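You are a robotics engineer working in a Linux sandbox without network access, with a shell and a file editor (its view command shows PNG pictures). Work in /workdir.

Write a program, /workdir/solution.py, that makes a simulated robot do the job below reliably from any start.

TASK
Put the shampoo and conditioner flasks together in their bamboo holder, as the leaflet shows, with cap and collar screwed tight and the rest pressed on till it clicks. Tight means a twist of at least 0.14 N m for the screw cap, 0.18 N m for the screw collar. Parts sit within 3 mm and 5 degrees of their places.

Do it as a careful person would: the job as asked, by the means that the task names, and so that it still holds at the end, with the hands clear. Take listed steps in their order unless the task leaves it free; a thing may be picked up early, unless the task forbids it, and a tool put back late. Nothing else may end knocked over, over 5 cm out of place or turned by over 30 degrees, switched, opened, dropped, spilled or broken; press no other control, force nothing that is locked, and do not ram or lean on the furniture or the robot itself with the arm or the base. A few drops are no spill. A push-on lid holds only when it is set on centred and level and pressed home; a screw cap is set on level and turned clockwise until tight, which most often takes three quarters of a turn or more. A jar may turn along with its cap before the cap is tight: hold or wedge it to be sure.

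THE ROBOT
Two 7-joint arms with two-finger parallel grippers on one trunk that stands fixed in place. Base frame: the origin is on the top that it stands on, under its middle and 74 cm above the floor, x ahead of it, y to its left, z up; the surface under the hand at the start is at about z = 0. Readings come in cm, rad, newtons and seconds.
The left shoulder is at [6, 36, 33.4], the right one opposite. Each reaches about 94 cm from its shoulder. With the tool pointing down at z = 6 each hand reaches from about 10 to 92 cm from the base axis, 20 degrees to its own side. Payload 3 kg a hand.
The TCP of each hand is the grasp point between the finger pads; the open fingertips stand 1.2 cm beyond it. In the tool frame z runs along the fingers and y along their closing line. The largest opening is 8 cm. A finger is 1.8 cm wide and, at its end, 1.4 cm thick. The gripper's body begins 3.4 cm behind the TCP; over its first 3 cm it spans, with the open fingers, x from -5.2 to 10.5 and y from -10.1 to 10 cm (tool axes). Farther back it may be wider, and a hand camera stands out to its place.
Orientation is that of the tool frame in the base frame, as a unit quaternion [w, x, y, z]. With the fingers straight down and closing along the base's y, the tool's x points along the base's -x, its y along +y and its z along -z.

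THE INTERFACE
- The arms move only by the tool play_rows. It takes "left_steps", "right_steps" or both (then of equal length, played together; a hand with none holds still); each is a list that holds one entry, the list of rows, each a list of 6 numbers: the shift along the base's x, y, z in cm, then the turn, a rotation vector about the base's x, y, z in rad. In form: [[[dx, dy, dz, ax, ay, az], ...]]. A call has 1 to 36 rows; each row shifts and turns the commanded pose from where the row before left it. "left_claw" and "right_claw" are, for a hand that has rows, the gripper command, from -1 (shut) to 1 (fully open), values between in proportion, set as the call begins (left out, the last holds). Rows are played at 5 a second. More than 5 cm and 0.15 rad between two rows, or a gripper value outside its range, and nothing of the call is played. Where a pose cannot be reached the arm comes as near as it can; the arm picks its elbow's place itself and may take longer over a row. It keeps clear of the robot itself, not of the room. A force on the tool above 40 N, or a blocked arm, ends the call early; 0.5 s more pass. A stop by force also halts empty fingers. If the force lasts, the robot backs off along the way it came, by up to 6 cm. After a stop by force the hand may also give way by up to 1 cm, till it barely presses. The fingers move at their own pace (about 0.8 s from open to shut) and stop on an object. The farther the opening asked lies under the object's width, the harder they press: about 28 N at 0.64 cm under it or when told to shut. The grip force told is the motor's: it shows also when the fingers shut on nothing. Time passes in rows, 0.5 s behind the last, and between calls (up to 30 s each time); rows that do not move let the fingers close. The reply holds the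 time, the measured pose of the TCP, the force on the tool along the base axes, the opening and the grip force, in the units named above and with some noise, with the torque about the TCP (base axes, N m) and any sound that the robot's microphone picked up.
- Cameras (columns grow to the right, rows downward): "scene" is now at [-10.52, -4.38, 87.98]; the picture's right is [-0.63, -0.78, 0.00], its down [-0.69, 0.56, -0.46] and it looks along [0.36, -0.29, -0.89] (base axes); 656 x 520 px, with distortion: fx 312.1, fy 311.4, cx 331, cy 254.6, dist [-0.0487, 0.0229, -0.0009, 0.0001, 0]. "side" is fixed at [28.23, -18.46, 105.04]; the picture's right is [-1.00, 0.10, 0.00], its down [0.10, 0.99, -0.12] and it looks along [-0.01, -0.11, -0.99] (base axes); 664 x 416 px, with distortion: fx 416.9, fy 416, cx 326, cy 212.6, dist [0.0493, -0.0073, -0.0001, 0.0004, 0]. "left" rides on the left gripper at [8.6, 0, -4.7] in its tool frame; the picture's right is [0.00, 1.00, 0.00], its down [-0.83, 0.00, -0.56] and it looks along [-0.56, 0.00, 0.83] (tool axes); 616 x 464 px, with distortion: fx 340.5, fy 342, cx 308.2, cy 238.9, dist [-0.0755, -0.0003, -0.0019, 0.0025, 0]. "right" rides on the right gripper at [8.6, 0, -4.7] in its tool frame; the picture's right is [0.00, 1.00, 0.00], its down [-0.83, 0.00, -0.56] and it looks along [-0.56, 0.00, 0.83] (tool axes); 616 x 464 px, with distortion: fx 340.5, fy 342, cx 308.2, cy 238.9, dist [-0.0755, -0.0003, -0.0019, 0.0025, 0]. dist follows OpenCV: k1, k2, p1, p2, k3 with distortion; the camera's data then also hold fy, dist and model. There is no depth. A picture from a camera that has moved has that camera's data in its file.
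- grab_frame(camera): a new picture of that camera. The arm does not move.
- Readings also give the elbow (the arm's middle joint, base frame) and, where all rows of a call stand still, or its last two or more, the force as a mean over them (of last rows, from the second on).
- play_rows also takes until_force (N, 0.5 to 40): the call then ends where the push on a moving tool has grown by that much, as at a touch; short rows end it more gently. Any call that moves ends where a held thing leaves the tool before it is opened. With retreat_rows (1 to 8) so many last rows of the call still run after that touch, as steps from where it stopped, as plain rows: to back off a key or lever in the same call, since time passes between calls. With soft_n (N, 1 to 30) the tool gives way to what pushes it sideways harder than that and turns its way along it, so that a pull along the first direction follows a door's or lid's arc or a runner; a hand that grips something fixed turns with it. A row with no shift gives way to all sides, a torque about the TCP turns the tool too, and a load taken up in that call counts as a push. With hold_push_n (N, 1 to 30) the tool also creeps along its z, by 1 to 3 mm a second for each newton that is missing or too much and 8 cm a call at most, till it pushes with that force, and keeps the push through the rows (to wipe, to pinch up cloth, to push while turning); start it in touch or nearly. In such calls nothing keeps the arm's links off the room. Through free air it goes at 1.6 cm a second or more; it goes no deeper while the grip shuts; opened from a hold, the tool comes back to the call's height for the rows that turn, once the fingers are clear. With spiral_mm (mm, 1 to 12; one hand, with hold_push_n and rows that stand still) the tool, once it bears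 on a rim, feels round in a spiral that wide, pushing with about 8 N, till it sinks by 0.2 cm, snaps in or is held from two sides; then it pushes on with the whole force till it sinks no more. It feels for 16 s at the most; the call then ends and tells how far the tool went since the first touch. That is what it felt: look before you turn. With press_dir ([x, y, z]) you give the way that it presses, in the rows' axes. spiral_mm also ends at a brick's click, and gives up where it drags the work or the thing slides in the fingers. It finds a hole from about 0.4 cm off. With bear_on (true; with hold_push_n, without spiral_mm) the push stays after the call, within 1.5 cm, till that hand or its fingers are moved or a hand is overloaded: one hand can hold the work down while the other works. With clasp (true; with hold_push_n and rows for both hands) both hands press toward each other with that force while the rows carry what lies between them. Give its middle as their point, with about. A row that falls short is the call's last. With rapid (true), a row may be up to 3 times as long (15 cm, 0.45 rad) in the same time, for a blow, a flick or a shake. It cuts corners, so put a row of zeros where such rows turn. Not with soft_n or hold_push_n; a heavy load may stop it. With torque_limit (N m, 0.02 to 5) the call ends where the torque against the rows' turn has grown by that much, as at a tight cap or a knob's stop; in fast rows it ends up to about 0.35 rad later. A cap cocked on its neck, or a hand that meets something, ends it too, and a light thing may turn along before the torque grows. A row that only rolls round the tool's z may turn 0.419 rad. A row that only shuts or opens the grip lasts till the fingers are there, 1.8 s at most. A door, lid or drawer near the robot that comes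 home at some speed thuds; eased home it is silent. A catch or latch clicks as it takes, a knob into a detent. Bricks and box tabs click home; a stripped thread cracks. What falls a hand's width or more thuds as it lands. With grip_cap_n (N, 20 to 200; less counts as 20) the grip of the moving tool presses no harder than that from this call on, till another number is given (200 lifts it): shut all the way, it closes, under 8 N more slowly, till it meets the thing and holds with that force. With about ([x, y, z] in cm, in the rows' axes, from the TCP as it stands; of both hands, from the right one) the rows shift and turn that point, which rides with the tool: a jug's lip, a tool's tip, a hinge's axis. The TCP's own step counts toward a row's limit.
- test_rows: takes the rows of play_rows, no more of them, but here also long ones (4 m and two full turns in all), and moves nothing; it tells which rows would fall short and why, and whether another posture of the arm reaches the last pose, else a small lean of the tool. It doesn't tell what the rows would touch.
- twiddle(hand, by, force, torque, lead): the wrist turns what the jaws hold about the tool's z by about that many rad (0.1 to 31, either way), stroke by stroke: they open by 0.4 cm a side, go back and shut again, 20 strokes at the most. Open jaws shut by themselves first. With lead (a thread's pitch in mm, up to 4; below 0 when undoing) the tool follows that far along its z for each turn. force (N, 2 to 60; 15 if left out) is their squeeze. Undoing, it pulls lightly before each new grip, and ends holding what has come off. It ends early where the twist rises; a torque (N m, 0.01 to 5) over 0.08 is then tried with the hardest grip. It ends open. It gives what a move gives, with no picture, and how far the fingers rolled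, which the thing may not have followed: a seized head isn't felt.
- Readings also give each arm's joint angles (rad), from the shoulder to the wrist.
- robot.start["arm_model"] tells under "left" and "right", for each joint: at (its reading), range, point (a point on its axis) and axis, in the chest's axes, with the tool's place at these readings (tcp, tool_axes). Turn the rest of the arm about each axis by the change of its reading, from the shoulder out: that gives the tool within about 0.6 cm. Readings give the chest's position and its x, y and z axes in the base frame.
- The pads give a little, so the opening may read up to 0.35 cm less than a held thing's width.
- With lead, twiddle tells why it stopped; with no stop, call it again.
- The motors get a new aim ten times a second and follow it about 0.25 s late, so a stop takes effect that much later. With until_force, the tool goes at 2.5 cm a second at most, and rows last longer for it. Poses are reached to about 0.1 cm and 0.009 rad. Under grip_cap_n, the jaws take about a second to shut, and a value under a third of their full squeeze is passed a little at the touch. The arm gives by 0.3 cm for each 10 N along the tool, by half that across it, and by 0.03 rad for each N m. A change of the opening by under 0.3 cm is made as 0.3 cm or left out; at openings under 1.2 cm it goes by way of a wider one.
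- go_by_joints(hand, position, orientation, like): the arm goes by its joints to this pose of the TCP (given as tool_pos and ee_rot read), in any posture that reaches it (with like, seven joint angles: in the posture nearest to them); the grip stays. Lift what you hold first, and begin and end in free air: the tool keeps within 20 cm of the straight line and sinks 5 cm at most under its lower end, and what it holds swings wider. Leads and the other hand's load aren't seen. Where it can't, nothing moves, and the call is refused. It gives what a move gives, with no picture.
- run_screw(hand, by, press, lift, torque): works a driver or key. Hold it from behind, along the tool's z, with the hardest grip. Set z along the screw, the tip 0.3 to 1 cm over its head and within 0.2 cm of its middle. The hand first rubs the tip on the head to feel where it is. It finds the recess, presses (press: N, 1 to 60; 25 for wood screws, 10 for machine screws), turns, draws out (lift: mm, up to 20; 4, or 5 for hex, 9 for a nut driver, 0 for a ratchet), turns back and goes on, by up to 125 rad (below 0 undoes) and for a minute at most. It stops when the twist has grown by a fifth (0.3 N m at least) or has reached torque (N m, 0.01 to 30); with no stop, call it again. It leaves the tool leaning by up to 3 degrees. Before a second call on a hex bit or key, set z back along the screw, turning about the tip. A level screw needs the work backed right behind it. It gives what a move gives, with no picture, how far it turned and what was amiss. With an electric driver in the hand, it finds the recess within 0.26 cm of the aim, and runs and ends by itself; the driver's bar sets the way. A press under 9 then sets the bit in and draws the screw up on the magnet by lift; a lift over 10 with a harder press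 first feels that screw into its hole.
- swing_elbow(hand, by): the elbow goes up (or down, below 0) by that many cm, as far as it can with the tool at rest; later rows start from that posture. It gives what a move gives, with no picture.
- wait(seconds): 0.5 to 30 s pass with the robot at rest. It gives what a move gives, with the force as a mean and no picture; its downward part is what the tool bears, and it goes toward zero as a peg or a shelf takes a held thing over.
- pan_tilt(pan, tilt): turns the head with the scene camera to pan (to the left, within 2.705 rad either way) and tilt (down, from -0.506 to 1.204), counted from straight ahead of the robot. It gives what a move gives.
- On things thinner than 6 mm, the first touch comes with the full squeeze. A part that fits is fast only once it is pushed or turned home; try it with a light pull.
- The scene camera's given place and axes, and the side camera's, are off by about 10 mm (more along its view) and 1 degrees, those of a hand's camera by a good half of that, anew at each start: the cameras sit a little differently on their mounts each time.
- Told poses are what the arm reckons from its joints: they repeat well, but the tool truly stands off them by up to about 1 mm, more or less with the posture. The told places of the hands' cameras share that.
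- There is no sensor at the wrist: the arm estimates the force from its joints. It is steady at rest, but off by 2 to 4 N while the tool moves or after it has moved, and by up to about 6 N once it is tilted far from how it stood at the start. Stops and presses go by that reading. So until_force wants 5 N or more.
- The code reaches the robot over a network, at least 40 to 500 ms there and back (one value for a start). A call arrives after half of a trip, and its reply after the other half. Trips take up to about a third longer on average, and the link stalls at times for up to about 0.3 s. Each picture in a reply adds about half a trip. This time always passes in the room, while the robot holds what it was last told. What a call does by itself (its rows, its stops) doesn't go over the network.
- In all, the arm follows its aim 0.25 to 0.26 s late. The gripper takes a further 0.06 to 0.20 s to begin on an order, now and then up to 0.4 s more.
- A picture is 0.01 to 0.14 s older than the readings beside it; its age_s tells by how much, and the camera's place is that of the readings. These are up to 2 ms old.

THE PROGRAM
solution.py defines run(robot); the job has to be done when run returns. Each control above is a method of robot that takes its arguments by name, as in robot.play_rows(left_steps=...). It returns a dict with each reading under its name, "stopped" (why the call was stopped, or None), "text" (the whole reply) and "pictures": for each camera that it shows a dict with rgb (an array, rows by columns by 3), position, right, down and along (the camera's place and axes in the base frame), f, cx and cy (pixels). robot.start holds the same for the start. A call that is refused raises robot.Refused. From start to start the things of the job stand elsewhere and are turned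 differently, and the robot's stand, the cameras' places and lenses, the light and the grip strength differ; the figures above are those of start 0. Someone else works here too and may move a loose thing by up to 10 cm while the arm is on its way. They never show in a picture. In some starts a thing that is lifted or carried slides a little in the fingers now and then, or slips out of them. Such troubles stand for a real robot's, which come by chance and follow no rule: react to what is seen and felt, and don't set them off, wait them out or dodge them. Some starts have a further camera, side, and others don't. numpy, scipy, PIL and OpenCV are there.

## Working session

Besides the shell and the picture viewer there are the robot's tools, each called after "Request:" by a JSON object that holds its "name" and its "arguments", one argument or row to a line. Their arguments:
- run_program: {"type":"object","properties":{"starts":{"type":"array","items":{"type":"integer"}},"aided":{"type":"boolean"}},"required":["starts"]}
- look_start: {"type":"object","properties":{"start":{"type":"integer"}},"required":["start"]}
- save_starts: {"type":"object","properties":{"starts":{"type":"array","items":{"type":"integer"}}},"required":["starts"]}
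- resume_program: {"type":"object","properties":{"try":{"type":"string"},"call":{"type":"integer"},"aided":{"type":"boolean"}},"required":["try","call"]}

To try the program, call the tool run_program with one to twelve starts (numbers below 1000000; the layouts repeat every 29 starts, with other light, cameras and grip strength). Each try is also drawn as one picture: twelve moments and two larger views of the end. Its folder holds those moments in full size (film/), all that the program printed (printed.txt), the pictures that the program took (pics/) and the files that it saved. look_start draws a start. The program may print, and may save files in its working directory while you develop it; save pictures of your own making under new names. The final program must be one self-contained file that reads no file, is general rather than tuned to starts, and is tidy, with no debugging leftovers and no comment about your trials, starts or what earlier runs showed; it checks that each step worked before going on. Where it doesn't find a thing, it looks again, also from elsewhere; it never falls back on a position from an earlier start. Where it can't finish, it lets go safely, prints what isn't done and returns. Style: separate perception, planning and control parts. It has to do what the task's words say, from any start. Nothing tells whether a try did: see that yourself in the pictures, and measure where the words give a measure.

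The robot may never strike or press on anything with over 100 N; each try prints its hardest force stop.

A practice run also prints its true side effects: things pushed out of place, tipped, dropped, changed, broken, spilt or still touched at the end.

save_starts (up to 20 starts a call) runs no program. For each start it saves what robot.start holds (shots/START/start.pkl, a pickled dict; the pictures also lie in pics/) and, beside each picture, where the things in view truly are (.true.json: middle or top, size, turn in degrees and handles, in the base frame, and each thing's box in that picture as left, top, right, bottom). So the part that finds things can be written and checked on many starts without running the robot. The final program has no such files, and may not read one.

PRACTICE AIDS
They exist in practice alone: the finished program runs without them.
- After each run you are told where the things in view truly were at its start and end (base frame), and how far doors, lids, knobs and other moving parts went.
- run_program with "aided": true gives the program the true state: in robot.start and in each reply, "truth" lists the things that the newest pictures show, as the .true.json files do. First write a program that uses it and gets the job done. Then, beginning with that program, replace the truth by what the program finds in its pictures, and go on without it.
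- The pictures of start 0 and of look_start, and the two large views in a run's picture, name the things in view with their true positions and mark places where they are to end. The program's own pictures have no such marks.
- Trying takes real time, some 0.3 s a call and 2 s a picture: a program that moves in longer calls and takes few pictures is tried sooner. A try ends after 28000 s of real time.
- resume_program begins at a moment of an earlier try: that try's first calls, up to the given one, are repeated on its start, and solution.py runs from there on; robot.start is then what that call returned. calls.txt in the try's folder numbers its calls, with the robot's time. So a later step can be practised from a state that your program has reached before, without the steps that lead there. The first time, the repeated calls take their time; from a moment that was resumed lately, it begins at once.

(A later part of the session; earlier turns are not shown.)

```bash
cd /workdir; cat dev/k_plan.py
```

```text
# --------------------------------------------------------------------------
# Planning: grasps, views, and which hand takes a part where
# --------------------------------------------------------------------------

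APPROACH = 9.0      # a part is looked at from this far before it is grasped
HOVER = 3.0         # gap under a held part while its place is looked at
LIFT = 5.0
UNKNOWN_HEIGHT = 16.0   # nothing but the leaflet stands taller on the table
OUT_OF_REACH = 100.0
END_GRIP = 9.0      # cost of gripping an oval by its ends, between which it tends to twist
HOLDER_SHIFTS = (4.0, 7.0)
CLEARANCE = 0.35    # kept between the tool and things; more in plans for later, less as a last resort
READY = {"wall": np.array([1.0, -0.6, 0, 2.2, 0, 1.45, -0.8]), "room": np.array([-0.2, -0.4, 0, 2.1, 0, 1.4, -0.8])}
PARKED = {"wall": np.array([0.9, -0.75, 0, 1.6, 0, 2.2, -0.8]), "room": np.array([-2.0, -0.3, 0, 2.1, 0, 1.4, -0.8])}

Grasp = namedtuple("Grasp", "tool span opening cost")       # tool: its pose in the part's frame
Reach = namedtuple("Reach", "cost tool posture")            # posture: where the straight way to the tool pose begins
Landing = namedtuple("Landing", "cost tool pose")           # the tool as a part touches down, and the part as it settles
Transfer = namedtuple("Transfer", "cost name hand grasp pick spot dragged", defaults=(False,))  # spot: None for the seat

HOLDER_GRASPS = [      # by the web between the pockets, or by an end wall
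    Grasp(pose([x, 0.45, 3.4], yawed(heading) @ turn([0, lean, 0]) @ tool_down(0)), span, span + 1.1, abs(x) / 5 + abs(lean))
    for x, span in ((0, 4.6), (9.4, 2.4), (-9.4, 2.4)) for heading in (PI / 2, -PI / 2) for lean in (0, 0.25, -0.25)]


def cheapest(options):
    return min(filter(None, options), key=lambda option: option.cost, default=None)


def solids_of(name, T, doubt=0.0):
    if name == HOLDER:
        return [Solid(T @ pose([0, 0, HOLDER_SIZE[2] / 2]), HOLDER_SIZE / 2)]
    if name == LEAFLET:
        width, height = LEAFLET_SIZE
        return [Solid(T @ LEAFLET_SHEET @ pose([0, 7, height / 2]), np.add((width / 2, 7, height / 2), 1.4 * doubt + 0.1))]
    shape = SHAPES[name]
    z, a, b = shape.rings[:, :3].T
    shoulder = shape.height if shape.round else z[a > b].max()
    solids = [Solid(T @ pose([0, 0, shoulder / 2]), (a.max(), b.max(), shoulder / 2), 0.9 * b.max())]
    if shoulder < shape.height:
        solids.append(Solid(T @ pose([0, 0, shape.height / 2]), (a[-1], a[-1], shape.height / 2), a[-1]))
    return solids


def load_spheres(name, held):
    shape = SHAPES[name]
    half = np.array([shape.length / 2, shape.width / 2, 0])
    spheres = spheres_in(-half, half + [0, 0, shape.height], min(shape.width, shape.height) / 2)
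    return np.c_[apply(held, spheres[:, :3]), spheres[:, 3] * 1.25]


def lifted(tool):
    """Where the tool goes with a part that it has taken: up, and partly back the way it came."""
    return shifted(tool, LIFT * unit(UP - tool[:3, 2]))


def grasp_at(name, tool, span, cost):
    """The grasp at a tool pose, drawn back till the palm clears the part; a list of one, or none."""
    for back in (0, 0.4, 0.8):
        centres = placed_spheres(backed(tool, back), HAND_SPHERES)
        if min((solid.distance(centres) - HAND_SPHERES[:, 3]).min() for solid in solids_of(name, np.eye(4))) > 0.25:
            return [Grasp(backed(tool, back), span, min(WIDEST, span + 1.5), cost + back)]
    return []


def fitting_grasps(step):
    """Grasps with which a part can be put on its seat: from above, and slanted for an oval one."""
    shape, found = SHAPES[step.name], []
    if shape.round:
        return grasp_at(step.name, pose([0, 0, step.grip], tool_down(0)), shape.width, 0)
    for across, span in ((0, shape.width), (PI / 2, shape.length)):
        for pitch in np.radians([0, 20, -20, 35, -35, 48, -48, 65, -65, 88]):
            tool = pose([0, 0, step.grip], yawed(across) @ turn([0, pitch, 0]) @ tool_down(0))
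            cost = (0.5 + 0.5 * abs(pitch) if pitch else 0) + (END_GRIP if across else 0)
            found += grasp_at(step.name, tool, span, cost)
    return sorted(found, key=lambda grasp: grasp.cost)


def table_grasps(name, rest, fine):
    """Grasps for moving a part about on the table; fine adds awkward ones for a part that is hemmed in."""
    shape, found, resting = SHAPES[name], [], rest.pose
    if 0 < rest.tilt < PI:
        axis = middle_of(name, resting)[2]
        holds = [(PI / 2 + half, shape.length, share * shape.height, max(1.6, axis + 0.6), 0.5 + 4 * abs(share))
                 for half in (0, PI) for share in (0, 0.18, -0.18)]
        holds += [(half, shape.height, 0, axis + 1.3, 2.5) for half in (0, PI) if not shape.round]
    else:
        spans = [(0, shape.width, 0)] + ([] if shape.round else [(PI / 2, shape.length, END_GRIP / 3)])
        depths = [(1.8, 0.5)] + ([(0.7, 2.5), (0, 3.5)] if fine and shape.round else [])
        holds = [(heading, span, 0, max(1.7, shape.height - depth - (0 if shape.round else shape.height / 12)), cost + extra)
                 for heading, span, extra in spans for depth, cost in depths]
    leans = np.radians(np.arange(-72, 73, 6) if fine else [0, 15, -15, 27, -27, 42, -42, 48])
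    skews = (0, 0.14, -0.14, 0.28, -0.28) if fine and not shape.round else (0,)
    for heading, span, offset, height, cost in holds:
        for skew in skews:
            chord = span / math.cos(skew) + 1.8 * abs(math.tan(skew))
            for lean in leans if chord < WIDEST - 0.35 else []:
                aside = offset + min(0.6, 1.5 * abs(lean)) * np.sign(lean)
                tool = pose(rotation=yawed(heading + skew)) @ pose([aside, 0, height], turn([0, lean, 0]) @ tool_down(0))
                found += grasp_at(name, inverse(resting) @ tool, chord, cost + 0.7 * abs(lean) + 8 * abs(skew))
    return sorted(found, key=lambda grasp: grasp.cost)


def pinches(name, T):
    """Rough grasps from all sides, good enough to drag a part by."""
    points, spheres, found = apply(T, SHAPES[name].hull), tool_spheres(WIDEST), []
    top = points[:, 2].max()
    for heading, lean in itertools.product(np.arange(24) * PI / 12, np.radians(np.arange(-30, 61, 6))):
        R = yawed(heading) @ turn([0, lean, 0]) @ tool_down(0)
        span, height = np.ptp(points @ R[:, 1]), max(top - 1.8, 0.45 - (spheres[:, :3] @ R[2] - spheres[:, 3]).min())
        if span < WIDEST - 0.6 and height < top + 0.4:
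            for aside in (0, 0.4, 0.8):
                place = middle_of(name, T) * [1, 1, 0] + yawed(heading) @ [np.sign(lean) * aside + lean / 2, 0, height]
                found += grasp_at(name, inverse(T) @ pose(place, R), span, span + abs(lean) + 3 * aside)
    return sorted(found, key=lambda grasp: grasp.cost)


def landings(name, grasp):
    """The ways to set a held part down at the origin. It may touch down askew, so long as it then falls into a rest."""
    shape, spheres, best = SHAPES[name], tool_spheres(grasp.opening), {}
    leans = np.radians(np.arange(-48, 89))
    for lean, R in zip(leans, turn(np.outer(leans, [0, 1, 0])) @ tool_down(0) @ grasp.tool[:3, :3].T):
        part = shape.grounded(R)
        rest = shape.rest_for(part)
        side = unit(R[2, :2]) if shape.round else np.array([0, math.copysign(1, R[2, 1])])
        up = R @ np.r_[math.sin(rest.tilt) * side, math.cos(rest.tilt)]
        fall = math.acos(min(1, up[2]))
        share = fall / max(0.1, rest.most - rest.tilt if tilt_of(part) > rest.tilt else rest.tilt - rest.least)
        cost, kind = 12 * share ** 2 + 2 * fall + max(0, lean - 0.85) * 5, (rest.tilt, lean > 0.85)
        if share < (0.85 if shape.round else 0.4) and (kind not in best or cost < best[kind].cost):
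            tool = part @ grasp.tool
            if Space.gap(placed_spheres(tool, spheres), spheres[:, 3], [], FINGER_SPHERES) > 0.4:
                best[kind] = Landing(cost, tool, shape.grounded(turn(fall * unit(np.cross(up, UP))) @ R))
    return list(best.values())


def touch_down(name, grasp, tool, spot):
    """The tool's and the part's pose of a planned landing, made good for how the part is really held."""
    for landing in sorted(landings(name, grasp), key=lambda landing: landing.cost):
        if abs(tilt_of(landing.pose) - tilt_of(spot)) < 0.1 and abs(math.asin(landing.tool[2, 0]) - math.asin(tool[2, 0])) < 0.2:
            place = pose(middle_of(name, spot) * [1, 1, 0], yawed(math.atan2(-tool[0, 1], tool[1, 1])))
            return place @ landing.tool, place @ landing.pose
    return tool, spot


class Planner:
    """Chooses among hands, grasps and postures, with the idle arm parked."""

    def __init__(self, world):
        self.world, self.shunned = world, {hand: [] for hand in HANDS}
        self.clearance, self.early_moves = CLEARANCE, []
        self.wall_hand = max(HANDS, key=lambda hand: foot_of(hand) @ world.poses[LEAFLET][:3, 1])
        self.sides = {self.wall_hand: "wall", other_hand(self.wall_hand): "room"}

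    def wall(self):
        """The wall runs behind the leaflet and past the nearer arm."""
        leaflet = self.world.poses[LEAFLET]
        back = leaflet[:3, 1]
        behind, beside = leaflet[:3, 3] + 13 * back, foot_of(self.wall_hand) + 25 * back
        along = unit(behind - beside)
        normal = unit(back - (back @ along) * along)
        return Solid(pose(behind + 50 * normal, np.c_[along, normal, UP]), (300, 50, 300))

    def parked(self, hand, work=None):
        """An idle arm's posture; it turns its back on work that comes near its foot, and leans away."""
        x, y = (np.inf, 0) if work is None else (work - foot_of(hand))[:2]
        if self.sides[hand] == "wall" or math.hypot(x, y) > 27:
            return PARKED[self.sides[hand]]
        away = math.atan2(y if hand == "right" else -y, x) - PI
        return np.array([min((-2.7, -2.1, -1.5), key=lambda q: abs(q - away)), 0.5, 0, 1.5, 0, 1.2, -0.8])

    def ready(self, hand):
        return READY[self.sides[hand]]

    def solids(self, without=()):
        return [solid for name, T in self.world.poses.items() if name not in without
                for solid in solids_of(name, T, self.world.doubts[name])] + [self.wall()]

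    def unknown_solids(self):
        """Where things may stand that have not been found yet."""
        names = [name for name in [*self.world.missing(), *self.world.unsure] if name != LEAFLET]
        heights = [SHAPES[name].height if name in SHAPES else HOLDER_SIZE[2] for name in names]
        return [Solid(pose([50, 0, 0]), (50, 90, min(UNKNOWN_HEIGHT, max(heights) + 1)))] if heights else []

    def space(self, hand, without=(), work=None):
        return Space(hand, self.solids(without), self.parked(other_hand(hand), work))

    def reach(self, space, choices, tool, ways, near=None, bound=np.inf):
        """The easiest of some tool poses. ways(T) gives the poses that straight moves lead from or to."""
        best, choices = None, np.array([T for T in choices if abs(T[2, 1]) < 0.25 and T[2, 2] < 0.1])
        for T in choices[space.tool_gap(choices, tool) > self.clearance] if len(choices) else []:
            ends = ways(T)
            swept = np.array([T] + [stepped(T, pose_gap(T, end) * share) for end in ends for share in (.2, .45, .7, 1)])
            gap = space.tool_gap(swept, tool).min()
            if gap < self.clearance:
                continue
            for cost, joints in best_postures(space, T, 2, near):
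                cost += 0.8 * max(0, 2 - gap)
                if cost >= bound:
                    break
                paths = [follow(space.hand, joints, end) for end in ends]
                if any(path is None or space.arm_gap(path).min() < 0.3 for path in paths):
                    continue
                posture = paths[0][-1]
                cost += 4 * max(0, 1 - joint_room(np.vstack(paths)).min() / 0.15) + self.dislike(space.hand, posture)
                if cost < bound and follow(space.hand, posture, T) is not None:
                    best, bound = Reach(cost, T, posture), cost
        return best

    def dislike(self, hand, posture):
        """Extra cost of a posture for being like ones that have led to trouble."""
        trouble = sum(math.exp(-np.sum((posture - bad) ** 2) / 0.5) for bad in self.shunned[hand])
        return 6 * trouble if trouble < 2.5 else np.inf

    def pick(self, hand, name, grasp, T, bound=np.inf):
        choices = [T @ like @ grasp.tool for like in likenesses(SHAPES[name])]
        return self.reach(self.space(hand, [name], T[:3, 3]), choices, tool_spheres(grasp.opening),
                          lambda tool: [backed(tool, APPROACH), lifted(tool)], bound=bound)

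    def place(self, hand, step, grasp):
        seat, rise = self.world.seat(step), self.world.free_height(step) + HOVER
        choices = [seat @ like @ grasp.tool for like in likenesses(SHAPES[step.name])]

        def ways(tool):
            strokes = [tool @ pose(rotation=yawed(a)) for a in (-1.3, 1.3)] if step.fixing == "screw" else []
            return [shifted(tool, rise * UP), backed(tool, APPROACH)] + strokes

        without = [step.name] + ([] if step.base == HOLDER else self.world.stack(step))
        return self.reach(self.space(hand, without, seat[:3, 3]), choices, tool_spheres(grasp.opening), ways)

    def press(self, hand, step, near=None):
        """The pose in which the shut fingertips touch the top of a seated part."""
        top = self.world.seat(step) @ pose([0, 0, SHAPES[step.name].height + FINGER_REACH])
        choices = [top @ pose(rotation=tool_down(a)) for a in np.arange(12) * PI / 6]
        return self.reach(self.space(hand, self.world.stack(step) + [step.name], top[:3, 3]), choices, tool_spheres(0),
                          lambda tool: [backed(tool, APPROACH)], near)

    def direct(self, step, T, active, places):
        """The best way to bring a part from pose T straight to its seat. places keeps what is worked out."""
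        best = None
        for hand in sorted(HANDS, key=lambda hand: hand != active):
            for index, grasp in enumerate(fitting_grasps(step)):
                cost = grasp.cost + (0 if hand == active else 1.2)
                bound = np.inf if best is None else best.cost
                if cost >= bound or places.get((hand, index), True) is None:
                    continue
                pick = self.pick(hand, step.name, grasp, T, bound - cost)
                if pick is None:
                    continue
                if (hand, index) not in places:
                    places[hand, index] = self.place(hand, step, grasp)
                if places[hand, index] is not None and cost + pick.cost + places[hand, index].cost < bound:
                    best = Transfer(cost + pick.cost + places[hand, index].cost, step.name, hand, grasp, pick, None)
        return best

    def on_table(self, points):
        """Whether points lie among places where things have been seen to stand."""
        anchors = [*map(foot_of, HANDS), *apply(self.world.poses[LEAFLET], [(-21, -9, 0), (21, -9, 0)])]
< truncated 5 characters >   hull = cv2.convexHull(np.array([anchor[:2] for anchor in anchors] + self.world.table_marks, np.float32))
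        return np.array([cv2.pointPolygonTest(hull, (float(x), float(y)), False) > 0 for x, y in points[:, :2]])

    def free_spots(self, name):
        """Bare places on the table that are easy for both hands, the best first."""
        points = np.array([(x, y, 4.0) for x in range(10, 70, 2) for y in range(-60, 61, 2)])
        points = points[self.on_table(points)]
        solids = self.solids([name]) + CAMERA_MAST + ARM_FEET
        room = np.min([solid.distance(points - lower * UP) for solid in solids for lower in (0, 3)], 0)
        room -= max(SHAPES[name].length, SHAPES[name].height) / 2
        cost = np.maximum(0, 8 - room)
        for hand in HANDS:
            away = np.linalg.norm((points - foot_of(hand))[:, :2], axis=1)
            cost += 0.4 * np.maximum(0, np.abs(away - 50) - 12)
        spots = []
        for i in np.argsort(cost):
            if room[i] > 2 and all(np.linalg.norm(points[i, :2] - spot[:2]) > 7 for spot in spots):
                spots.append(points[i] * [1, 1, 0])
        return spots[:4]

    def table_picks(self, step, active, enough=12, drawback=lambda grasp: 0):
        """Ways to pick a part up, the best first: (cost, hand, grasp, reach). drawback adds to a grasp's cost."""
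        name, T, picks = step.name, self.world.poses[step.name], []
        for fine in (False, True):
            grasps = table_grasps(name, SHAPES[name].rest_for(T), fine) + ([] if fine else fitting_grasps(step))
            for cost, grasp in sorted(((grasp.cost + drawback(grasp), grasp) for grasp in grasps), key=lambda entry: entry[0]):
                for hand in HANDS:
                    pick = self.pick(hand, name, grasp, T) if len(picks) < enough and cost < OUT_OF_REACH else None
                    if pick is not None:
                        picks.append((cost + pick.cost + (0 if hand == active else 1.2), hand, grasp, pick))
            if picks:
                break
            enough = min(enough, 4)
        return sorted(picks, key=lambda entry: entry[0])

    def ways_down(self, hand, name, grasp, landing, points):
        """The ways to land a held part at some points, the easiest first: (reach, pose of the part)."""
        space, spheres, found = self.space(hand, [name]), tool_spheres(grasp.opening), []
        distinct = 12 if abs(landing.pose[2, 2]) < 0.99 else 1 if SHAPES[name].round else 6
        for point in points:
            for first in range(distinct):
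                choices = [pose(point, yawed(k * PI / 6)) @ landing.tool for k in range(first, 12, distinct)]
                reach = self.reach(space, choices, spheres, lambda tool: [shifted(tool, 4 * UP), backed(tool, APPROACH)])
                if reach is not None:
                    found.append((reach, reach.tool @ inverse(landing.tool) @ landing.pose))
        return sorted(found, key=lambda way: way[0].cost)

    def put_down(self, hand, name, grasp, spot=None):
        """The reach for setting a held part down, and its pose then: as like the given one as can be."""
        def unlikeness(way):
            return 0 if spot is None else np.linalg.norm(pose_gap(spot, nearest_likeness(SHAPES[name], way[1], spot))[3:])

        tilt = 0 if spot is None else tilt_of(spot)
        options = sorted(landings(name, grasp), key=lambda landing: landing.cost + 10 * abs(tilt_of(landing.pose) - tilt))
        for points in ([] if spot is None else [middle_of(name, spot) * [1, 1, 0]], self.free_spots(name)):
            for landing in options:
                ways = self.ways_down(hand, name, grasp, landing, points)
                if ways:
                    return min(ways, key=lambda way: way[0].cost + 20 * unlikeness(way))
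        raise Failure(f"there is no place to put the {name} down")

    def relay(self, step, active, places=None):
        """The best way to move a part to a bare spot; given places, to a pose nearer to being fitted."""
        name, shape, now = step.name, SHAPES[step.name], tilt_of(self.world.poses[step.name])
        points, onward, best = self.free_spots(name), {}, None

        def fits(landing):
            return tilt_of(landing.pose) < (0.1 if shape.round else 2)

        def worth(landing):
            tilt = tilt_of(landing.pose)
            if places is None or fits(landing):
                return landing.cost if tilt < now + 0.2 else np.inf
            return landing.cost + 10 + 5 * tilt if tilt < now - 0.2 else np.inf

        def drawback(grasp):
            return min(map(worth, landings(name, grasp)), default=np.inf)

        for tried, (cost, hand, grasp, pick) in enumerate(self.table_picks(step, active, 16, drawback)):
            if best is not None and tried > 4:
                break
            for landing in landings(name, grasp):
                ways = self.ways_down(hand, name, grasp, landing, points) if worth(landing) < np.inf else []
                for rank, (down, spot) in enumerate(ways):
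                    total = cost - drawback(grasp) + worth(landing) + down.cost
                    if best is not None and (rank > 2 or total + 1 > best.cost):
                        break
                    if places is not None and fits(landing):
                        key = (hand, *spot[:3, 2:].round(1).ravel(), shape.round or round(heading_of(spot) % PI, 1))
                        if key not in onward:
                            onward[key] = self.direct(step, spot, hand, places)
                        total += onward[key].cost if onward[key] else 30 if now > 2 else np.inf
                    if total < (np.inf if best is None else best.cost):
                        best = Transfer(total, name, hand, grasp, pick, spot)
        return best

    def make_way(self, step, active):
        """A move that brings a hemmed-in part into the open, or else a loose neighbour that is in the way."""
        relay, trial, tried = self.relay(step, active), self.after(()), []
        if relay is not None:
            return relay
        middle = middle_of(step.name, self.world.poses[step.name])
        loose = [other for other in self.world.loose() if other != step]
        for other in sorted(loose, key=lambda other: np.linalg.norm(self.world.poses[other.name][:3, 3] - middle))[:4]:
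            del trial.world.poses[other.name]
            tried.append(other)
            if trial.table_picks(step, active, 1):
                return next(filter(None, (self.relay(blocker, active) for blocker in tried[::-1])), None)
        return None

    def transfer(self, step, active):
        """How to get a part on its way: straight to its seat if that is easy, else by way of the table."""
        places = {}
        options = [self.direct(step, self.world.poses[step.name], active, places)]
        if options[0] is None or options[0].cost > 6:
            relay = self.relay(step, active, places)
            options.append(relay and relay._replace(cost=relay.cost + 1))
        best = cheapest(options)
        if best is None and any(self.place(hand, step, grasp) for hand in HANDS for grasp in fitting_grasps(step)):
            return self.make_way(step, active) or self.after((), 0.05).make_way(step, active) or self.drag_clear(step)
        return best

    def drag_clear(self, step):
        """The last resort for a part that lies against something: to pinch it with no room to spare, and drag it off."""
        name, T, close = step.name, self.world.poses[step.name], self.after(())
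        close.world.doubts[LEAFLET] = 0
        solids, grasps = close.solids([name]) + CAMERA_MAST + ARM_FEET, pinches(name, T)
        shifts = np.array([distance * yawed(k * PI / 8)[:, 0] for distance in (5, 8, 11) for k in range(16)])
        ways = middle_of(name, T) + shifts[:, None] * np.linspace(0, 1, 12)[:, None]
        room = np.min([solid.distance(ways) for solid in solids], 0)
        clear = (room.min(1) > min(room[0, 0], MODELS[name].radius) - 0.1) & self.on_table(ways[:, -1])
        for clearance in (CLEARANCE, 0.05, -0.2):
            close.clearance = clearance
            for shift in shifts[clear][np.argsort(-room[clear, -1])][:4]:
                move = close.drag(name, grasps, shift)
                if move is not None:
                    return move
        return None

    def drag(self, name, grasps, shift):
        """The easiest way to slide a thing over the table."""
        T, best = self.world.poses[name], None
        spaces = [self.space(hand, [name], T[:3, 3]) for hand in HANDS]
        for grasp, space in itertools.product(grasps, spaces):
            bound = np.inf if best is None else best.cost - grasp.cost
            pick = bound > 0 and self.reach(
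                space, [T @ grasp.tool], tool_spheres(grasp.opening),
                lambda tool: [backed(tool, APPROACH), shifted(tool, shift), backed(shifted(tool, shift), APPROACH)], bound=bound)
            if pick:
                best = Transfer(pick.cost + grasp.cost, name, space.hand, grasp, pick, shifted(T, shift), True)
        return best

    def after(self, steps, clearance=None):
        """A planner for the state in which these steps are done."""
        planner = copy.deepcopy(self)
        planner.clearance = self.clearance if clearance is None else clearance
        for step in steps:
            planner.world.fix(step)
        return planner

    def early_move(self, active):
        """A move that is needed before the flasks go in, lest a seat or a part be out of reach later; or None."""
        if self.seats_cost() >= OUT_OF_REACH:
            return self.holder_shift(active)
        for index, step in enumerate(STEPS):
            if self.early_moves.count(step) > 3 or self.after(STEPS[:index], CLEARANCE + 0.5).table_picks(step, active, 1):
                continue
            move = self.relay(step, active)
            if move is None and not self.after(STEPS[:index]).table_picks(step, active, 1):
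                move = self.make_way(step, active) or self.holder_shift(active, step)
            if move is not None:
                self.early_moves.append(step)
                return move
        return None

    def seats_cost(self):
        """How awkward the round parts' seats are to reach."""
        planner, total = self.after(()), 0
        for step in STEPS:
            if SHAPES[step.name].round:
                reaches = [planner.place(hand, step, fitting_grasps(step)[0]) for hand in HANDS]
                total += min((reach.cost for reach in reaches if reach), default=OUT_OF_REACH)
            planner.world.fix(step)
        return total

    def holder_shift(self, active, hemmed=None):
        """The least shift of the empty holder that leaves the seats and a hemmed-in part in reach, or what clears its way."""
        holder, options = self.world.poses[HOLDER], []
        outline = apply(holder, spheres_in(HOLDER_SIZE * [-0.5, -0.5, 0], HOLDER_SIZE * [0.5, 0.5, 1], 1.0)[:, :3])

        def bars(solids, shift):
            gaps = np.array([[solid.distance(outline + share * shift).min() for share in (0, 0.5, 1)] for solid in solids])
            return (gaps[:, 1:] < np.minimum(gaps[:, :1], 1.8)).any()

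        for distance in HOLDER_SHIFTS:
            for heading in np.arange(12) * PI / 6:
                shift, trial = distance * yawed(heading)[:, 0], self.after(())
                trial.world.put(HOLDER, shifted(holder, shift))
                if bars(solids_of(LEAFLET, self.world.poses[LEAFLET], 1.0) + CAMERA_MAST + ARM_FEET, shift) or (
                        hemmed and not trial.table_picks(hemmed, None, 1)):
                    continue
                blockers = [step for step in self.world.loose() if bars(solids_of(step.name, self.world.poses[step.name]), shift)]
                options.append((trial.seats_cost() + 10 * len(blockers), shift, blockers))
            for cost, shift, blockers in sorted(options, key=lambda option: option[0]):
                move = cost < OUT_OF_REACH and (self.relay(blockers[0], active) if blockers else self.drag(HOLDER, HOLDER_GRASPS, shift))
                if move:
                    return move
        return None

    def view(self, hand, target, distance, tool, used, arms):
        """A posture whose camera looks at a point, from another side than the used tool poses did. arms: their joints."""
        things = self.solids(self.world.lost) + CAMERA_MAST + ARM_FEET
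        space, best = Space(hand, self.solids() + self.unknown_solids(), arms[other_hand(hand)]), None
        for pitch in (0.0, 0.3, 0.55, -0.25):
            for heading in np.arange(12) * PI / 6:
                R = yawed(heading) @ turn([0, pitch, 0]) @ tool_down(0)
                T = pose(target - R @ (CAMERA_PLACE + distance * CAMERA_SIGHT), R)
                sight = np.linspace(apply(T, CAMERA_PLACE), target, 12)[:-2]
                if space.tool_gap(T[None], tool)[0] < 2.5:
                    continue
                hidden = min(solid.distance(sight).min() for solid in things) < 0.5
                sameness = sum(max(0, T[:3, 1] @ other[:3, 1] + 0.6) ** 2 for other in used[-4:])
                for cost, joints in best_postures(space, T, 1, arms[hand]):
                    cost += 1.5 * sameness + 0.5 * abs(pitch) + 6 * hidden
                    if (best is None or cost < best.cost) and space.arm_gap(joints)[0] > 1.6 and self.dislike(hand, joints) < 5:
                        best = Reach(cost, T, joints)
        return best

    def telling_spot(self, name):
        """The point to look at for a second sight of a thing: its middle, or the leaflet's nearer lower corner."""
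        T = self.world.poses[name]
        if name != LEAFLET:
            return middle_of(name, T)
        corners = apply(T @ LEAFLET_SHEET, [(side * LEAFLET_SIZE[0] / 2, 0, 2) for side in (-1, 1)])
        return min(corners, key=lambda corner: np.linalg.norm(corner - foot_of(self.wall_hand)))

    def search_spot(self, name, seen):
        """The next point to look at for a missing thing, and from how far. seen lists (point, view) of earlier looks."""
        known = self.world.poses.get(name, self.world.poses.get(HOLDER))
        middle = np.array([30.0, 0, 0]) if known is None else known[:3, 3] * [1, 1, 0]
        points = np.array([(x, y, 1.0) for x in range(-2, 76, 3) for y in range(-69, 70, 3)])
        points = points[np.min([solid.distance(points) for solid in self.solids(self.world.lost) + ARM_FEET], 0) > 0.5]
        chance = np.exp(-np.linalg.norm(points - middle, axis=1) / (12 if name in self.world.lost else 25))
        for point, view in seen:
            chance *= np.where(np.linalg.norm(points - point, axis=1) < 8, 0.5, 1)
            if view is not None:
                chance *= 1 - 0.95 * view.coverage(points)
        gain = (np.linalg.norm(points[:, None] - points, axis=-1) < 14) @ chance
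        return points[gain.argmax()], 36 if len(seen) < 8 else 28
```

```bash
cd /workdir; cat dev/k_arms.py dev/k_arm.py; cat dev/held.sh dev/t_held.py dev/t_held2.py dev/x_log.py dev/x_watch.py dev/build.sh
```

```text
# --------------------------------------------------------------------------
# Control: single moves of the arms
# --------------------------------------------------------------------------

EMPTY = 0.4     # an opening under this holds nothing


class Setback(Exception):
    """Something did not go as planned; the step is worth another try."""


class Blocked(Setback):
    """An arm did not get where it was sent."""


class Failure(Exception):
    """The job cannot be finished."""


def rows_between(A, B, stride):
    gap = pose_gap(A, B)
    count = max(1, math.ceil(max(np.linalg.norm(gap[:3]) / stride, np.linalg.norm(gap[3:]) / 0.14)))
    return [gap / count] * count


class Arms:
    def __init__(self, robot):
        self.robot, self.state = robot, robot.start
        self.latched = False    # whether the last sound was that of a part clicking home, not of one coming off

    def call(self, control, **arguments):
        reply = getattr(self.robot, control)(**arguments)
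        if "left_tool_pos" in reply:
            self.state = reply
        for sound in re.findall("snap|click|pop", " ".join(re.findall("heard:.*", reply.get("text", "")))):
            self.latched = sound != "pop"
        return reply

    def joints(self, hand):
        return np.array(self.state[hand + "_joint angles"], float)

    def both(self):
        return {hand: self.joints(hand) for hand in HANDS}

    def tool(self, hand):
        w, x, y, z = self.state[hand + "_ee_rot"]
        return pose(self.state[hand + "_tool_pos"], Rotation.from_quat([x, y, z, w]).as_matrix())

    def opening(self, hand):
        return self.state[hand + "_opening"]

    def picture(self, camera):
        return self.call("grab_frame", camera=camera)["pictures"][camera]

    def play(self, hand, rows, **options):
        """Plays rows; tells why they were stopped, or None."""
        return self.call("play_rows", **{hand + "_steps": [np.array(rows, float).tolist()]}, **options)["stopped"]

    def line(self, hand, target, stride=3.0, rest=0, **options):
        """Moves the tool straight to a pose; tells why it was stopped, or None."""
        rows = rows_between(self.tool(hand), target, stride) + [np.zeros(6)] * rest
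        for first in range(0, len(rows), 36):
            stopped = self.play(hand, rows[first:first + 36], **options)
            if stopped:
                return stopped
        return None

    def move(self, hand, target, stride=3.0, **options):
        """A straight move through free air that has to arrive."""
        stopped = self.line(hand, target, stride, **options)
        gap = pose_gap(self.tool(hand), target)
        if np.linalg.norm(gap[:3]) > 0.6 or np.linalg.norm(gap[3:]) > 0.06:
            raise Blocked(f"the {hand} hand fell short ({stopped})")

    def align(self, hand, target):
        """A straight move, corrected until the tool stands exactly at the pose."""
        self.move(hand, target, 1.5, rest=1)
        for _ in range(2):
            gap = pose_gap(self.tool(hand), target)
            if np.linalg.norm(gap[:2]) > 0.035 or np.linalg.norm(gap[3:]) > 0.008:
                self.play(hand, [gap, np.zeros(6)])

    def grip(self, hand, opening):
        self.play(hand, [np.zeros(6)], **{hand + "_claw": min(opening, WIDEST) / 4 - 1})

    def push_down(self, hand, force, rows=5, **options):
        self.play(hand, np.zeros((rows, 6)), hold_push_n=force, press_dir=[0, 0, -1], **options)

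    def swing(self, hand, joints, splits=3):
        """Goes to a posture by the joints, in shorter legs if the robot finds no way in one."""
        T = tool_at(hand, joints)
        x, y, z, w = Rotation.from_matrix(T[:3, :3]).as_quat().tolist()
        try:
            stopped = self.call("go_by_joints", hand=hand, position=T[:3, 3].tolist(), orientation=[w, x, y, z],
                                like=joints.tolist())["stopped"]
        except self.robot.Refused as refusal:
            if not splits:
                raise Blocked(f"the {hand} arm has no way ({refusal})") from None
            self.swing(hand, (self.joints(hand) + joints) / 2, splits - 1)
            self.swing(hand, joints, splits - 1)
            return
        if stopped:
            raise Blocked(f"the {hand} arm was stopped ({stopped})")

    def glide(self, hand, joints):
        """Goes to a posture as swing does, but slowly, for carrying things."""
        way = np.linspace(self.joints(hand), joints, 101)
        tools = link_frames(hand, way)[:, 8]
        effort = np.linalg.norm(np.diff(tools[:, :3, 3], axis=0), axis=1) / 1.8 + np.abs(way[1] - way[0]).max() / 0.15
        marks = np.searchsorted(np.cumsum(effort), np.arange(1, effort.sum()))
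        marks = [*(marks + 1), 100]
        for first in range(0, len(marks), 10):
            leg = marks[first:first + 10]
            poses = [self.tool(hand), *tools[leg]]
            stopped = self.play(hand, [row for a, b in zip(poses, poses[1:]) for row in rows_between(a, b, 4)][:36])
            if stopped and self.opening(hand) < EMPTY:
                return
            if stopped or np.abs(self.joints(hand) - way[leg[-1]]).max() > (0.15 if leg[-1] == 100 else 0.35):
                self.swing(hand, way[leg[-1]])

    def raise_both(self, height):
        rows = [[[0, 0, height / 4, 0, 0, 0]] * 4]
        self.call("play_rows", left_steps=rows, right_steps=rows)


# --------------------------------------------------------------------------
# Planning: arm kinematics. The left arm is the mirror image of the right one.
# --------------------------------------------------------------------------

LINKS = [(0, 33.4, 0), (0, 0, -PI / 2), (0, 31.6, PI / 2), (8.25, 0, PI / 2),
         (-8.25, 38.4, -PI / 2), (0, 0, PI / 2), (8.8, 0, PI / 2)]   # a, d, alpha
JOINT_SIGN = np.array([1, 1, 1, -1, 1, -1, 1.0])
JOINT_ZERO = np.array([0, 0, 0, 0, 0, PI, PI / 4])
JOINT_LOW = np.array([-2.862, -1.728, -2.862, 0.105, -2.862, -0.576, -3.648])
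JOINT_HIGH = np.array([2.862, 1.728, 2.862, 2.95, 2.862, 3.124, 2.077])
ARM_BASE = pose([6, -36, 0])
WRIST_TO_TCP = pose([0, 0, 20.71], yawed(3 * PI / 4))
MIRROR = np.diag([1.0, -1, 1, 1])


def link_step(index, angle):
    a, d, alpha = LINKS[index]
    ca, sa, c, s = math.cos(alpha), math.sin(alpha), np.cos(angle), np.sin(angle)
    T = np.zeros(np.shape(angle) + (4, 4))
    T[..., 0, 0], T[..., 0, 1], T[..., 0, 3] = c, -s, a
    T[..., 1, 0], T[..., 1, 1], T[..., 1, 2], T[..., 1, 3] = s * ca, c * ca, -sa, -sa * d
    T[..., 2, 0], T[..., 2, 1], T[..., 2, 2], T[..., 2, 3] = s * sa, c * sa, ca, ca * d
    T[..., 3, 3] = 1
    return T


def link_frames(hand, joints):
    """Frames (n, 9, 4, 4) of the base, the seven links and the tool for n postures."""
    angles = np.atleast_2d(joints) * JOINT_SIGN + JOINT_ZERO
    frames = [np.broadcast_to(ARM_BASE, (len(angles), 4, 4))]
    for i in range(7):
        frames.append(frames[-1] @ link_step(i, angles[:, i]))
    frames.append(frames[-1] @ WRIST_TO_TCP)
    frames = np.stack(frames, 1)
    if hand == "left":
        frames = MIRROR @ frames
        frames[:, 8] = frames[:, 8] @ MIRROR
    return frames


def tool_at(hand, joints):
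    return link_frames(hand, joints)[0, 8]


def foot_of(hand):
    return (MIRROR @ ARM_BASE if hand == "left" else ARM_BASE)[:3, 3]


def joint_room(joints):
    return np.minimum(joints - JOINT_LOW, JOINT_HIGH - joints).min(-1)


def postures(hand, T, step=0.06):
    """Postures (n, 7) that put the tool at T, sampled along the arm's spare freedom."""
    if hand == "left":
        T = MIRROR @ T @ MIRROR
    q7 = np.tile(np.arange(-2.84, 2.85, step), 2)
    branch = np.repeat([1.0, -1.0], len(q7) // 2)
    F6 = inverse(ARM_BASE) @ T @ inverse(WRIST_TO_TCP) @ np.linalg.inv(link_step(6, q7))
    R6 = F6[:, :3, :3]
    v = np.einsum("nji,nj->ni", R6, [0, 0, LINKS[0][1]] - F6[:, :3, 3])
    upper, fore, offset = LINKS[2][1], LINKS[4][1], LINKS[3][0]
    l1, l2 = math.hypot(upper, offset), math.hypot(fore, offset)
    with np.errstate(invalid="ignore", divide="ignore"):
        inner = np.arccos((l1 ** 2 + l2 ** 2 - (v ** 2).sum(1)) / (2 * l1 * l2))
        q4 = inner - PI - math.atan2(offset, upper) - math.atan2(offset, fore)
        sx = offset - offset * np.cos(q4) - upper * np.sin(q4)
        sz = -fore + offset * np.sin(q4) - upper * np.cos(q4)
        q6 = np.arctan2(v[:, 0], v[:, 1]) + branch * np.arccos(sz / np.hypot(v[:, 0], v[:, 1]))
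        q6 = (q6 + 1) % (2 * PI) - 1
        q5 = np.arctan2(v[:, 2] / sx, (v[:, 0] * np.cos(q6) - v[:, 1] * np.sin(q6)) / sx)
    ok = np.isfinite(q5)
    q4, q5, q6, q7 = q4[ok], q5[ok], q6[ok], q7[ok]
    R3 = R6[ok] @ (link_step(3, q4) @ link_step(4, q5) @ link_step(5, q6))[:, :3, :3].transpose(0, 2, 1)
    found = []
    for s in (1, -1):
        found.append(np.c_[np.arctan2(s * R3[:, 1, 2], s * R3[:, 0, 2]), s * np.arccos(np.clip(R3[:, 2, 2], -1, 1)),
                           np.arctan2(s * R3[:, 2, 1], -s * R3[:, 2, 0]), q4, q5, q6, q7])
    joints = (np.vstack(found) - JOINT_ZERO) * JOINT_SIGN
    return joints[joint_room(joints) > 0]


def follow(hand, joints, target, spacing=2.0):
    """Postures along the tool's straight way to target, or None where the joints give out."""
    start = tool_at(hand, joints)
    gap = pose_gap(start, target)
    count = max(1, math.ceil(max(np.linalg.norm(gap[:3]) / spacing, np.linalg.norm(gap[3:]) / 0.12)))
    sign = JOINT_SIGN * (-1 if hand == "left" else 1)
    weight = np.r_[np.full(3, 0.03), np.ones(3)]
    way, q = [], np.array(joints, float)
    for k in range(1, count + 1):
        goal = stepped(start, gap * k / count)
        for _ in range(8):
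            frames = link_frames(hand, q)[0]
            error = pose_gap(frames[8], goal) * weight
            if np.abs(error).max() < 2e-3:
                break
            axes = frames[1:8, :3, 2] * sign[:, None]
            J = np.c_[np.cross(axes, frames[8, :3, 3] - frames[1:8, :3, 3]), axes].T * weight[:, None]
            room = np.minimum(q - JOINT_LOW, JOINT_HIGH - q)
            ease = np.clip(room / 0.25, 0.05, 1) ** 2
            q = q + ease * (J.T @ np.linalg.solve((J * ease) @ J.T + 1e-4 * np.eye(6), error))
        else:
            return None
        if joint_room(q) < 0.02:
            return None
        way.append(q)
    return np.array(way)
cd /workdir; python3 dev/t_held2.py 0 "$@" & python3 dev/t_held2.py 1 "$@"; wait
python3 - <<'P'
import json,numpy as np
D=json.load(open('/tmp/held0.json'))+json.load(open('/tmp/held1.json')); print(len(D))
sc=lambda e:np.inf if e is None else max(np.linalg.norm(e[:3])/.3,abs(e[3])/4,abs(e[4])/5)
for n in sorted({d['name'] for d in D}):
    S=[d for d in D if d['name']==n]; print(n,len(S),'prior bad',sum(sc(d['e0'])>1 for d in S),'fit bad',sum(sc(d['e1'])>1 for d in S),'rms',np.sqrt(np.mean([np.square(d['e1']) for d in S if d['e1']],0)).round(2))
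for d in sorted(D,key=lambda d:d['name']):
    if sc(d['e1'])>1.1: print(d['run'][1:],d['i'],d['name'][:9],'ends'*d['ends'],d['axis'][::2],'e0',d['e0'],'e1',d['e1'],'m',d['m0'],d['m1'])
P
exec(open('/workdir/dev/vis.py').read())
def rebuild(v):
    M=np.eye(4) if v['mount'] is None else np.array(v['mount']); w=View(v['camera'],picture_of(v),v['joints'],v['tool'],v['opening'],M); w.classify(np.array(v['cast']))
    W=World()
    for n,T in v['poses'].items(): W.put(n,T,v['doubts'][n])
    W.bases=dict(v['bases']); W.lost=set(v['lost']); E=Eyes(W); E.vouched=set(v['vouched'])
    if v['mount'] is not None: E.mounts[v['camera']]=M
    w.things=E.standing(); return w,E
def crop(w,name,T,poses,size=420,text=''):
    p=w.project(apply(T,SHAPES[name].hull))[0] if isinstance(w.project(apply(T,SHAPES[name].hull)),tuple) else w.project(apply(T,SHAPES[name].hull))
    p=p[np.isfinite(p).all(1)]; lo=np.clip(p.min(0)-25,0,None).astype(int); hi=np.minimum(p.max(0)+25,w.image.shape[1::-1]).astype(int)
    im=overlay(w,poses,3,box=(*lo,*hi)); k=size/max(im.shape[:2]); im=cv2.resize(im,None,fx=k,fy=k,interpolation=cv2.INTER_AREA)
    out=np.zeros((size,size,3),np.uint8); out[:im.shape[0],:im.shape[1]]=im[:size,:size]; cv2.putText(out,text,(4,14),0,.45,(0,255,255),1); return out
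if __name__=='__main__':
    ims=[]
    for a in sys.argv[1:]:
        run,i=a.split(':'); v=load_run(run)[int(i)]; w,E=rebuild(v); n=v['held']; T0=E.world.poses[n]; T=E.locate_held(w,n)
        ims+=[crop(w,n,T0,{n:T0},text=a+' prior'),crop(w,n,T0,{n:T if T is not None else T0},text='fit')]
    mont(ims,'/tmp/m.png',4 if len(ims)>2 else 2,1)
exec(open('/workdir/dev/t_held.py').read().split("if __name__")[0])
runs=sorted(d.split('/')[-2] for d in glob.glob('/workdir/runs/01[6-9]_*/views.json')+glob.glob('/workdir/runs/02*/views.json'))
part=int(sys.argv[1]); only=sys.argv[2:]; out=[]
for run in runs[part::2]:
    V=load_run(run); grasp=None
    for i,v in enumerate(V):
        n=v['held']
        if not n: grasp=None
        if not n or n not in v['truth'] or not any(a[0]=='held' for a in v['asked']) or (only and not any(o in n for o in only)): continue
        first=grasp is None or grasp[0]!=n
        if first: grasp=(n,inverse(v['tool'])@v['poses'][n])
        v['poses'][n]=v['tool']@grasp[1]
        w,E=rebuild(v); T0=E.world.poses[n]; T=E.locate_held(w,n); t=v['truth'][n]; R=v['tool'][:3,:3].T
        def err(T):
            if T is None: return None
            y=0 if SHAPES[n].round or t['tilt']>20 else (math.degrees(heading_of(T))-t['yaw']+90)%180-90
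            return [*(R@(middle_of(n,T)-t['centre'])).round(2).tolist(),round(math.degrees(tilt_of(T))-t['tilt'],1),round(y,1)]
        oth=E.standing(n); m0=matched(w,n,T0,oth); m1=matched(w,n,T if T is not None else T0,oth); G=grasp[1]
        out.append(dict(run=run,i=i,name=n,first=first,axis=G[:3,2].round(2).tolist(),ends=bool(not SHAPES[n].round and abs(G[1,0])>.7),e0=err(T0),e1=err(T),m0=round(m0.merit,2),m1=round(m1.merit,2),seen=round(m1.seen,2),
           by=None if T is None else [*(R@(middle_of(n,T)-middle_of(n,T0))).round(2).tolist(),*np.degrees(R@pose_gap(T0,T)[3:]).round(1).tolist()]))
json.dump(out,open(f'/tmp/held{part}.json','w'),default=float)


import pickle,time,traceback
LAST={'n':0}; VIEWS=[]
def _dump(o,f):
    import json
    def enc(x):
        if isinstance(x,np.ndarray): return int(x.sum()) if x.ndim==3 else x.round(4).tolist()
        if isinstance(x,np.generic): return x.item()
        return str(x)
    json.dump(o,open(f,'w'),default=enc)
def _brief(r,h):
    extra=[l for l in r['text'].split('\n') if not l.startswith(('left','right','chest','head ','head,','t:','stopped','truth','stops so far'))]
    return f"t={r['t']} p={r[h+'_tool_pos']} F={r[h+'_ft_force']} o={r[h+'_opening']} {re.sub(r' .(left|right) hand.: the force on the tool changed.*',' TOUCH',r['stopped'] or '')[:150]} {str(extra)[:200] if extra else ''}"
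class Logged:
    def __init__(s,robot): s.r=robot; s.start=robot.start; s.Refused=robot.Refused; s.log=[('start',{},robot.start)]
    def __getattr__(s,name):
        def f(**k):
            LAST['n']+=1
            try: r=getattr(s.r,name)(**k)
            except s.Refused as e:
                s.log.append((name,k,str(e))); print(f"  #{LAST['n']} {name} REFUSED {e}"); raise
            s.log.append((name,k,r)); LAST['reply']=r
            h=k.get('hand') or ('left' if 'left_steps' in k else 'right')
            opts={a:b for a,b in k.items() if a in('until_force','hold_push_n','spiral_mm','by')}
            if 'left_tool_pos' in r and (opts or r['stopped'] or 'heard' in r['text'] or 'short' in r['text'].split('truth')[0]): print(f"  #{LAST['n']} {name} {h} {opts} {_brief(r,h)}")
            return r
        return f
def _trace(cls,names):
    for n in names:
        def wrap(f,n=n):
            def g(self,*a,**k):
                d=''
                if a and isinstance(a[0],Transfer): d=f"{a[0].name} {a[0].hand} cost {a[0].cost:.1f} lean {math.degrees(math.acos(min(1,-a[0].pick.tool[2,2]))):.0f} at {a[0].pick.tool[:3,3].round(1)} spot {None if a[0].spot is None else a[0].spot[:3,3].round(1)}"
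                elif a and isinstance(a[0],Step): d=a[0].name
                LAST['job']=self; print(f"#{LAST['n']} t={self.arms.state['t']} {n} {d}")
                return f(self,*a,**k)
            return g
        setattr(cls,n,wrap(getattr(cls,n)))
_trace(Job,'survey calibrate carry_out put_down fit confirm press_again screw_again withdraw look_at'.split())
_run=run
_Z={'shampoo flask':8.9,'conditioner flask':8.9,'inner vial':15.1,'neck plug':16.4,'screw cap':16.4,'nozzle insert':17.9,'screw collar':16.0,'oval compartment':16.8,'tall flask top':17.3,'short flask top':19.3}
def _check(robot):
    T={}
    for c in ('scene','left','right'):
        t=robot.grab_frame(camera=c).get('truth') or []; T.update({a['name']:a for a in (t['things'] if isinstance(t,dict) else t)})
    bad=[]
    for s in STEPS if T else []:
        root=s
        while root.base!=HOLDER: root=step_of(root.base)
        if s.name not in T or root.name not in T: bad.append(s.name+' unseen'); continue
        a,b=T[s.name],T[root.name]; d=np.array(a['centre'])-[*b['centre'][:2],_Z[s.name]]; y=0 if SHAPES[s.name].round else (a['yaw']-b['yaw']+90)%180-90
        if np.linalg.norm(d)>.18 or a['tilt']>2 or abs(y)>3.5: bad.append(f"{s.name} {d.round(2)} tilt {a['tilt']} yaw {y}")
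    return 'CHECK '+('; '.join(bad) if bad else 'ok' if T else 'unaided')
def run(robot):
    if getattr(robot,'offline',False) is True: return _logged(robot)
    import io; text=io.StringIO()
    with contextlib.redirect_stdout(text): _logged(robot)
    open('log.txt','w').write(text.getvalue()); lines=text.getvalue().split('\n')
    print('\n'.join(l[:110] for l in lines if l and not l.startswith(('#','  #','   v','   mount','   CAL')))[-900:])
    print('BAD',sum(' BAD' in l for l in lines),'LOST',sum(' LOST ' in l for l in lines),'REFUSED',sum('REFUSED' in l for l in lines),'again',[l.split(' ',2)[2] for l in lines if '_again' in l and 'vial' not in l],_check(robot))
def _logged(robot):
    L=Logged(robot); t0=time.process_time()
    try: _run(L)
    except Exception: traceback.print_exc(file=__import__('sys').stdout)
    finally:
        print('cpu',round(time.process_time()-t0),'robot time',LAST['job'].arms.state['t'],'views',len(VIEWS),'calls',LAST['n'])
        if getattr(robot,'offline',False) is not True:
            _dump([(n,k,r if isinstance(r,str) else {a:b for a,b in r.items() if a not in('pictures','truth','text','arm_model')}) for n,k,r in L.log],'calls.json')
            _dump(VIEWS,'views.json')


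# dev only: records the views, and prints how perception compares with the truth where a run is aided
def _err(view,name,T):
    t=view.rec['truth'].get(name)
    if t is None: return '' if not view.rec['truth'] else 'NOT IN TRUTH'
    if name==LEAFLET: return f"err {(T[:2,3]-t['centre'][:2]).round(1)} yaw {math.degrees(heading_of(T))-t['yaw']:.1f}"
    d=middle_of(name,T)-t['centre']; a=math.degrees(tilt_of(T))-t['tilt']
    y=(math.degrees(heading_of(T))-t['yaw']+90)%180-90 if name==HOLDER or not SHAPES[name].round else 0
    return f"err {d.round(2)} tilt {a:.0f} yaw {y:.0f}"+(' BAD' if np.linalg.norm(d)>(.45 if view.camera in LAST['job'].eyes.mounts else 4) or abs(a)>12 else '')
def _watch():
    E=dict(Eyes.__dict__)
    def view(s,camera,picture,joints,tool,opening):
        v=E['view'](s,camera,picture,joints,tool,opening); t=LAST['reply'].get('truth') or []; t=t['things'] if isinstance(t,dict) else t; w=s.world
        v.rec=dict(camera=camera,picture=picture,joints=joints,opening=opening,tool=tool,truth={a['name']:a for a in t},poses=dict(w.poses),doubts=dict(w.doubts),lost=list(w.lost),bases=dict(w.bases),
                   held=LAST['job'].held,asked=[],call=LAST['n'],mount=s.mounts.get(camera),cast=np.median(s.casts[camera],0) if s.casts[camera] else np.zeros(3),vouched=list(s.vouched))
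        v.n=len(VIEWS); VIEWS.append(v.rec); return v
    def discover(s,v,names):
        found=E['discover'](s,v,names)
        if names: v.rec['asked'].append(('discover',list(names)))
        for n in found: print(f'   v{v.n} found {n} {middle_of(n,s.world.poses[n]).round(1)} tilt {math.degrees(tilt_of(s.world.poses[n])):.0f}',_err(v,n,s.world.poses[n]))
        return found
    def review(s,v,subject=None,held=None,strict=False):
        v.rec['asked'].append(('review',subject,strict)); before=dict(s.world.poses); d0=s.world.doubts[LEAFLET]
        moved=E['review'](s,v,subject,held,strict)
        for n in moved: print(f'   v{v.n} {"LOST" if n in s.world.lost else "MOVED"} {n} by {pose_gap(before[n],s.world.poses[n]).round(1)}',_err(v,n,s.world.poses[n]))
        if subject and subject not in moved: print(f'   v{v.n} sight {subject} by {pose_gap(before[subject],s.world.poses[subject])[[0,1,5]].round(2)}',_err(v,subject,s.world.poses[subject]))
        if s.world.doubts[LEAFLET]<d0: print(f'   v{v.n} leaflet refined',_err(v,LEAFLET,s.world.poses[LEAFLET]))
        return moved
    def calibrate(s,views):
        if views: views[-1].rec['asked'].append(('calibrate',[v.n for v in views]))
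        good=E['calibrate'](s,views)
        if good: print('   mount',views[0].camera,pose_gap(np.eye(4),s.mounts[views[0].camera]).round(3),'holder',_err(views[0],HOLDER,s.world.poses[HOLDER]))
        else: print('   CALIBRATION FAILED',len(views))
        return good
    def locate_held(s,v,name):
        v.rec['asked'].append(('held',name)); T=E['locate_held'](s,v,name); R=v.tool[:3,:3].T
        print(f'   v{v.n} held {name}','NOT SEEN' if T is None else f'by {(R@(middle_of(name,T)-middle_of(name,s.world.poses[name]))).round(2)} {np.degrees(R@pose_gap(s.world.poses[name],T)[3:]).round(0)} '+_err(v,name,T))
        return T
    def rise_on_seat(s,v,step):
        v.rec['asked'].append(('rise',step.name)); z=E['rise_on_seat'](s,v,step); t=v.rec['truth'].get(step.name)
        print(f'   v{v.n} rise {step.name}',z if z is None else round(z,2),'' if t is None else f"true {t['foot_top_z']} tilt {t['tilt']} {_err(v,step.name,s.world.poses[step.name])}")
        return z
    for f in (view,discover,review,calibrate,locate_held,rise_on_seat): setattr(Eyes,f.__name__,f)
_watch()
cd /workdir/dev
ALL="k_head.py k_geom.py k_parts.py k_arm.py k_coll.py k_model.py k_view.py k_fit.py k_see.py k_eyes.py k_plan.py k_arms.py k_job.py"
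case $1 in
dev) cat $ALL x_log.py x_watch.py > ../solution.py;;
final) cat $ALL > ../solution.py;;
esac
```

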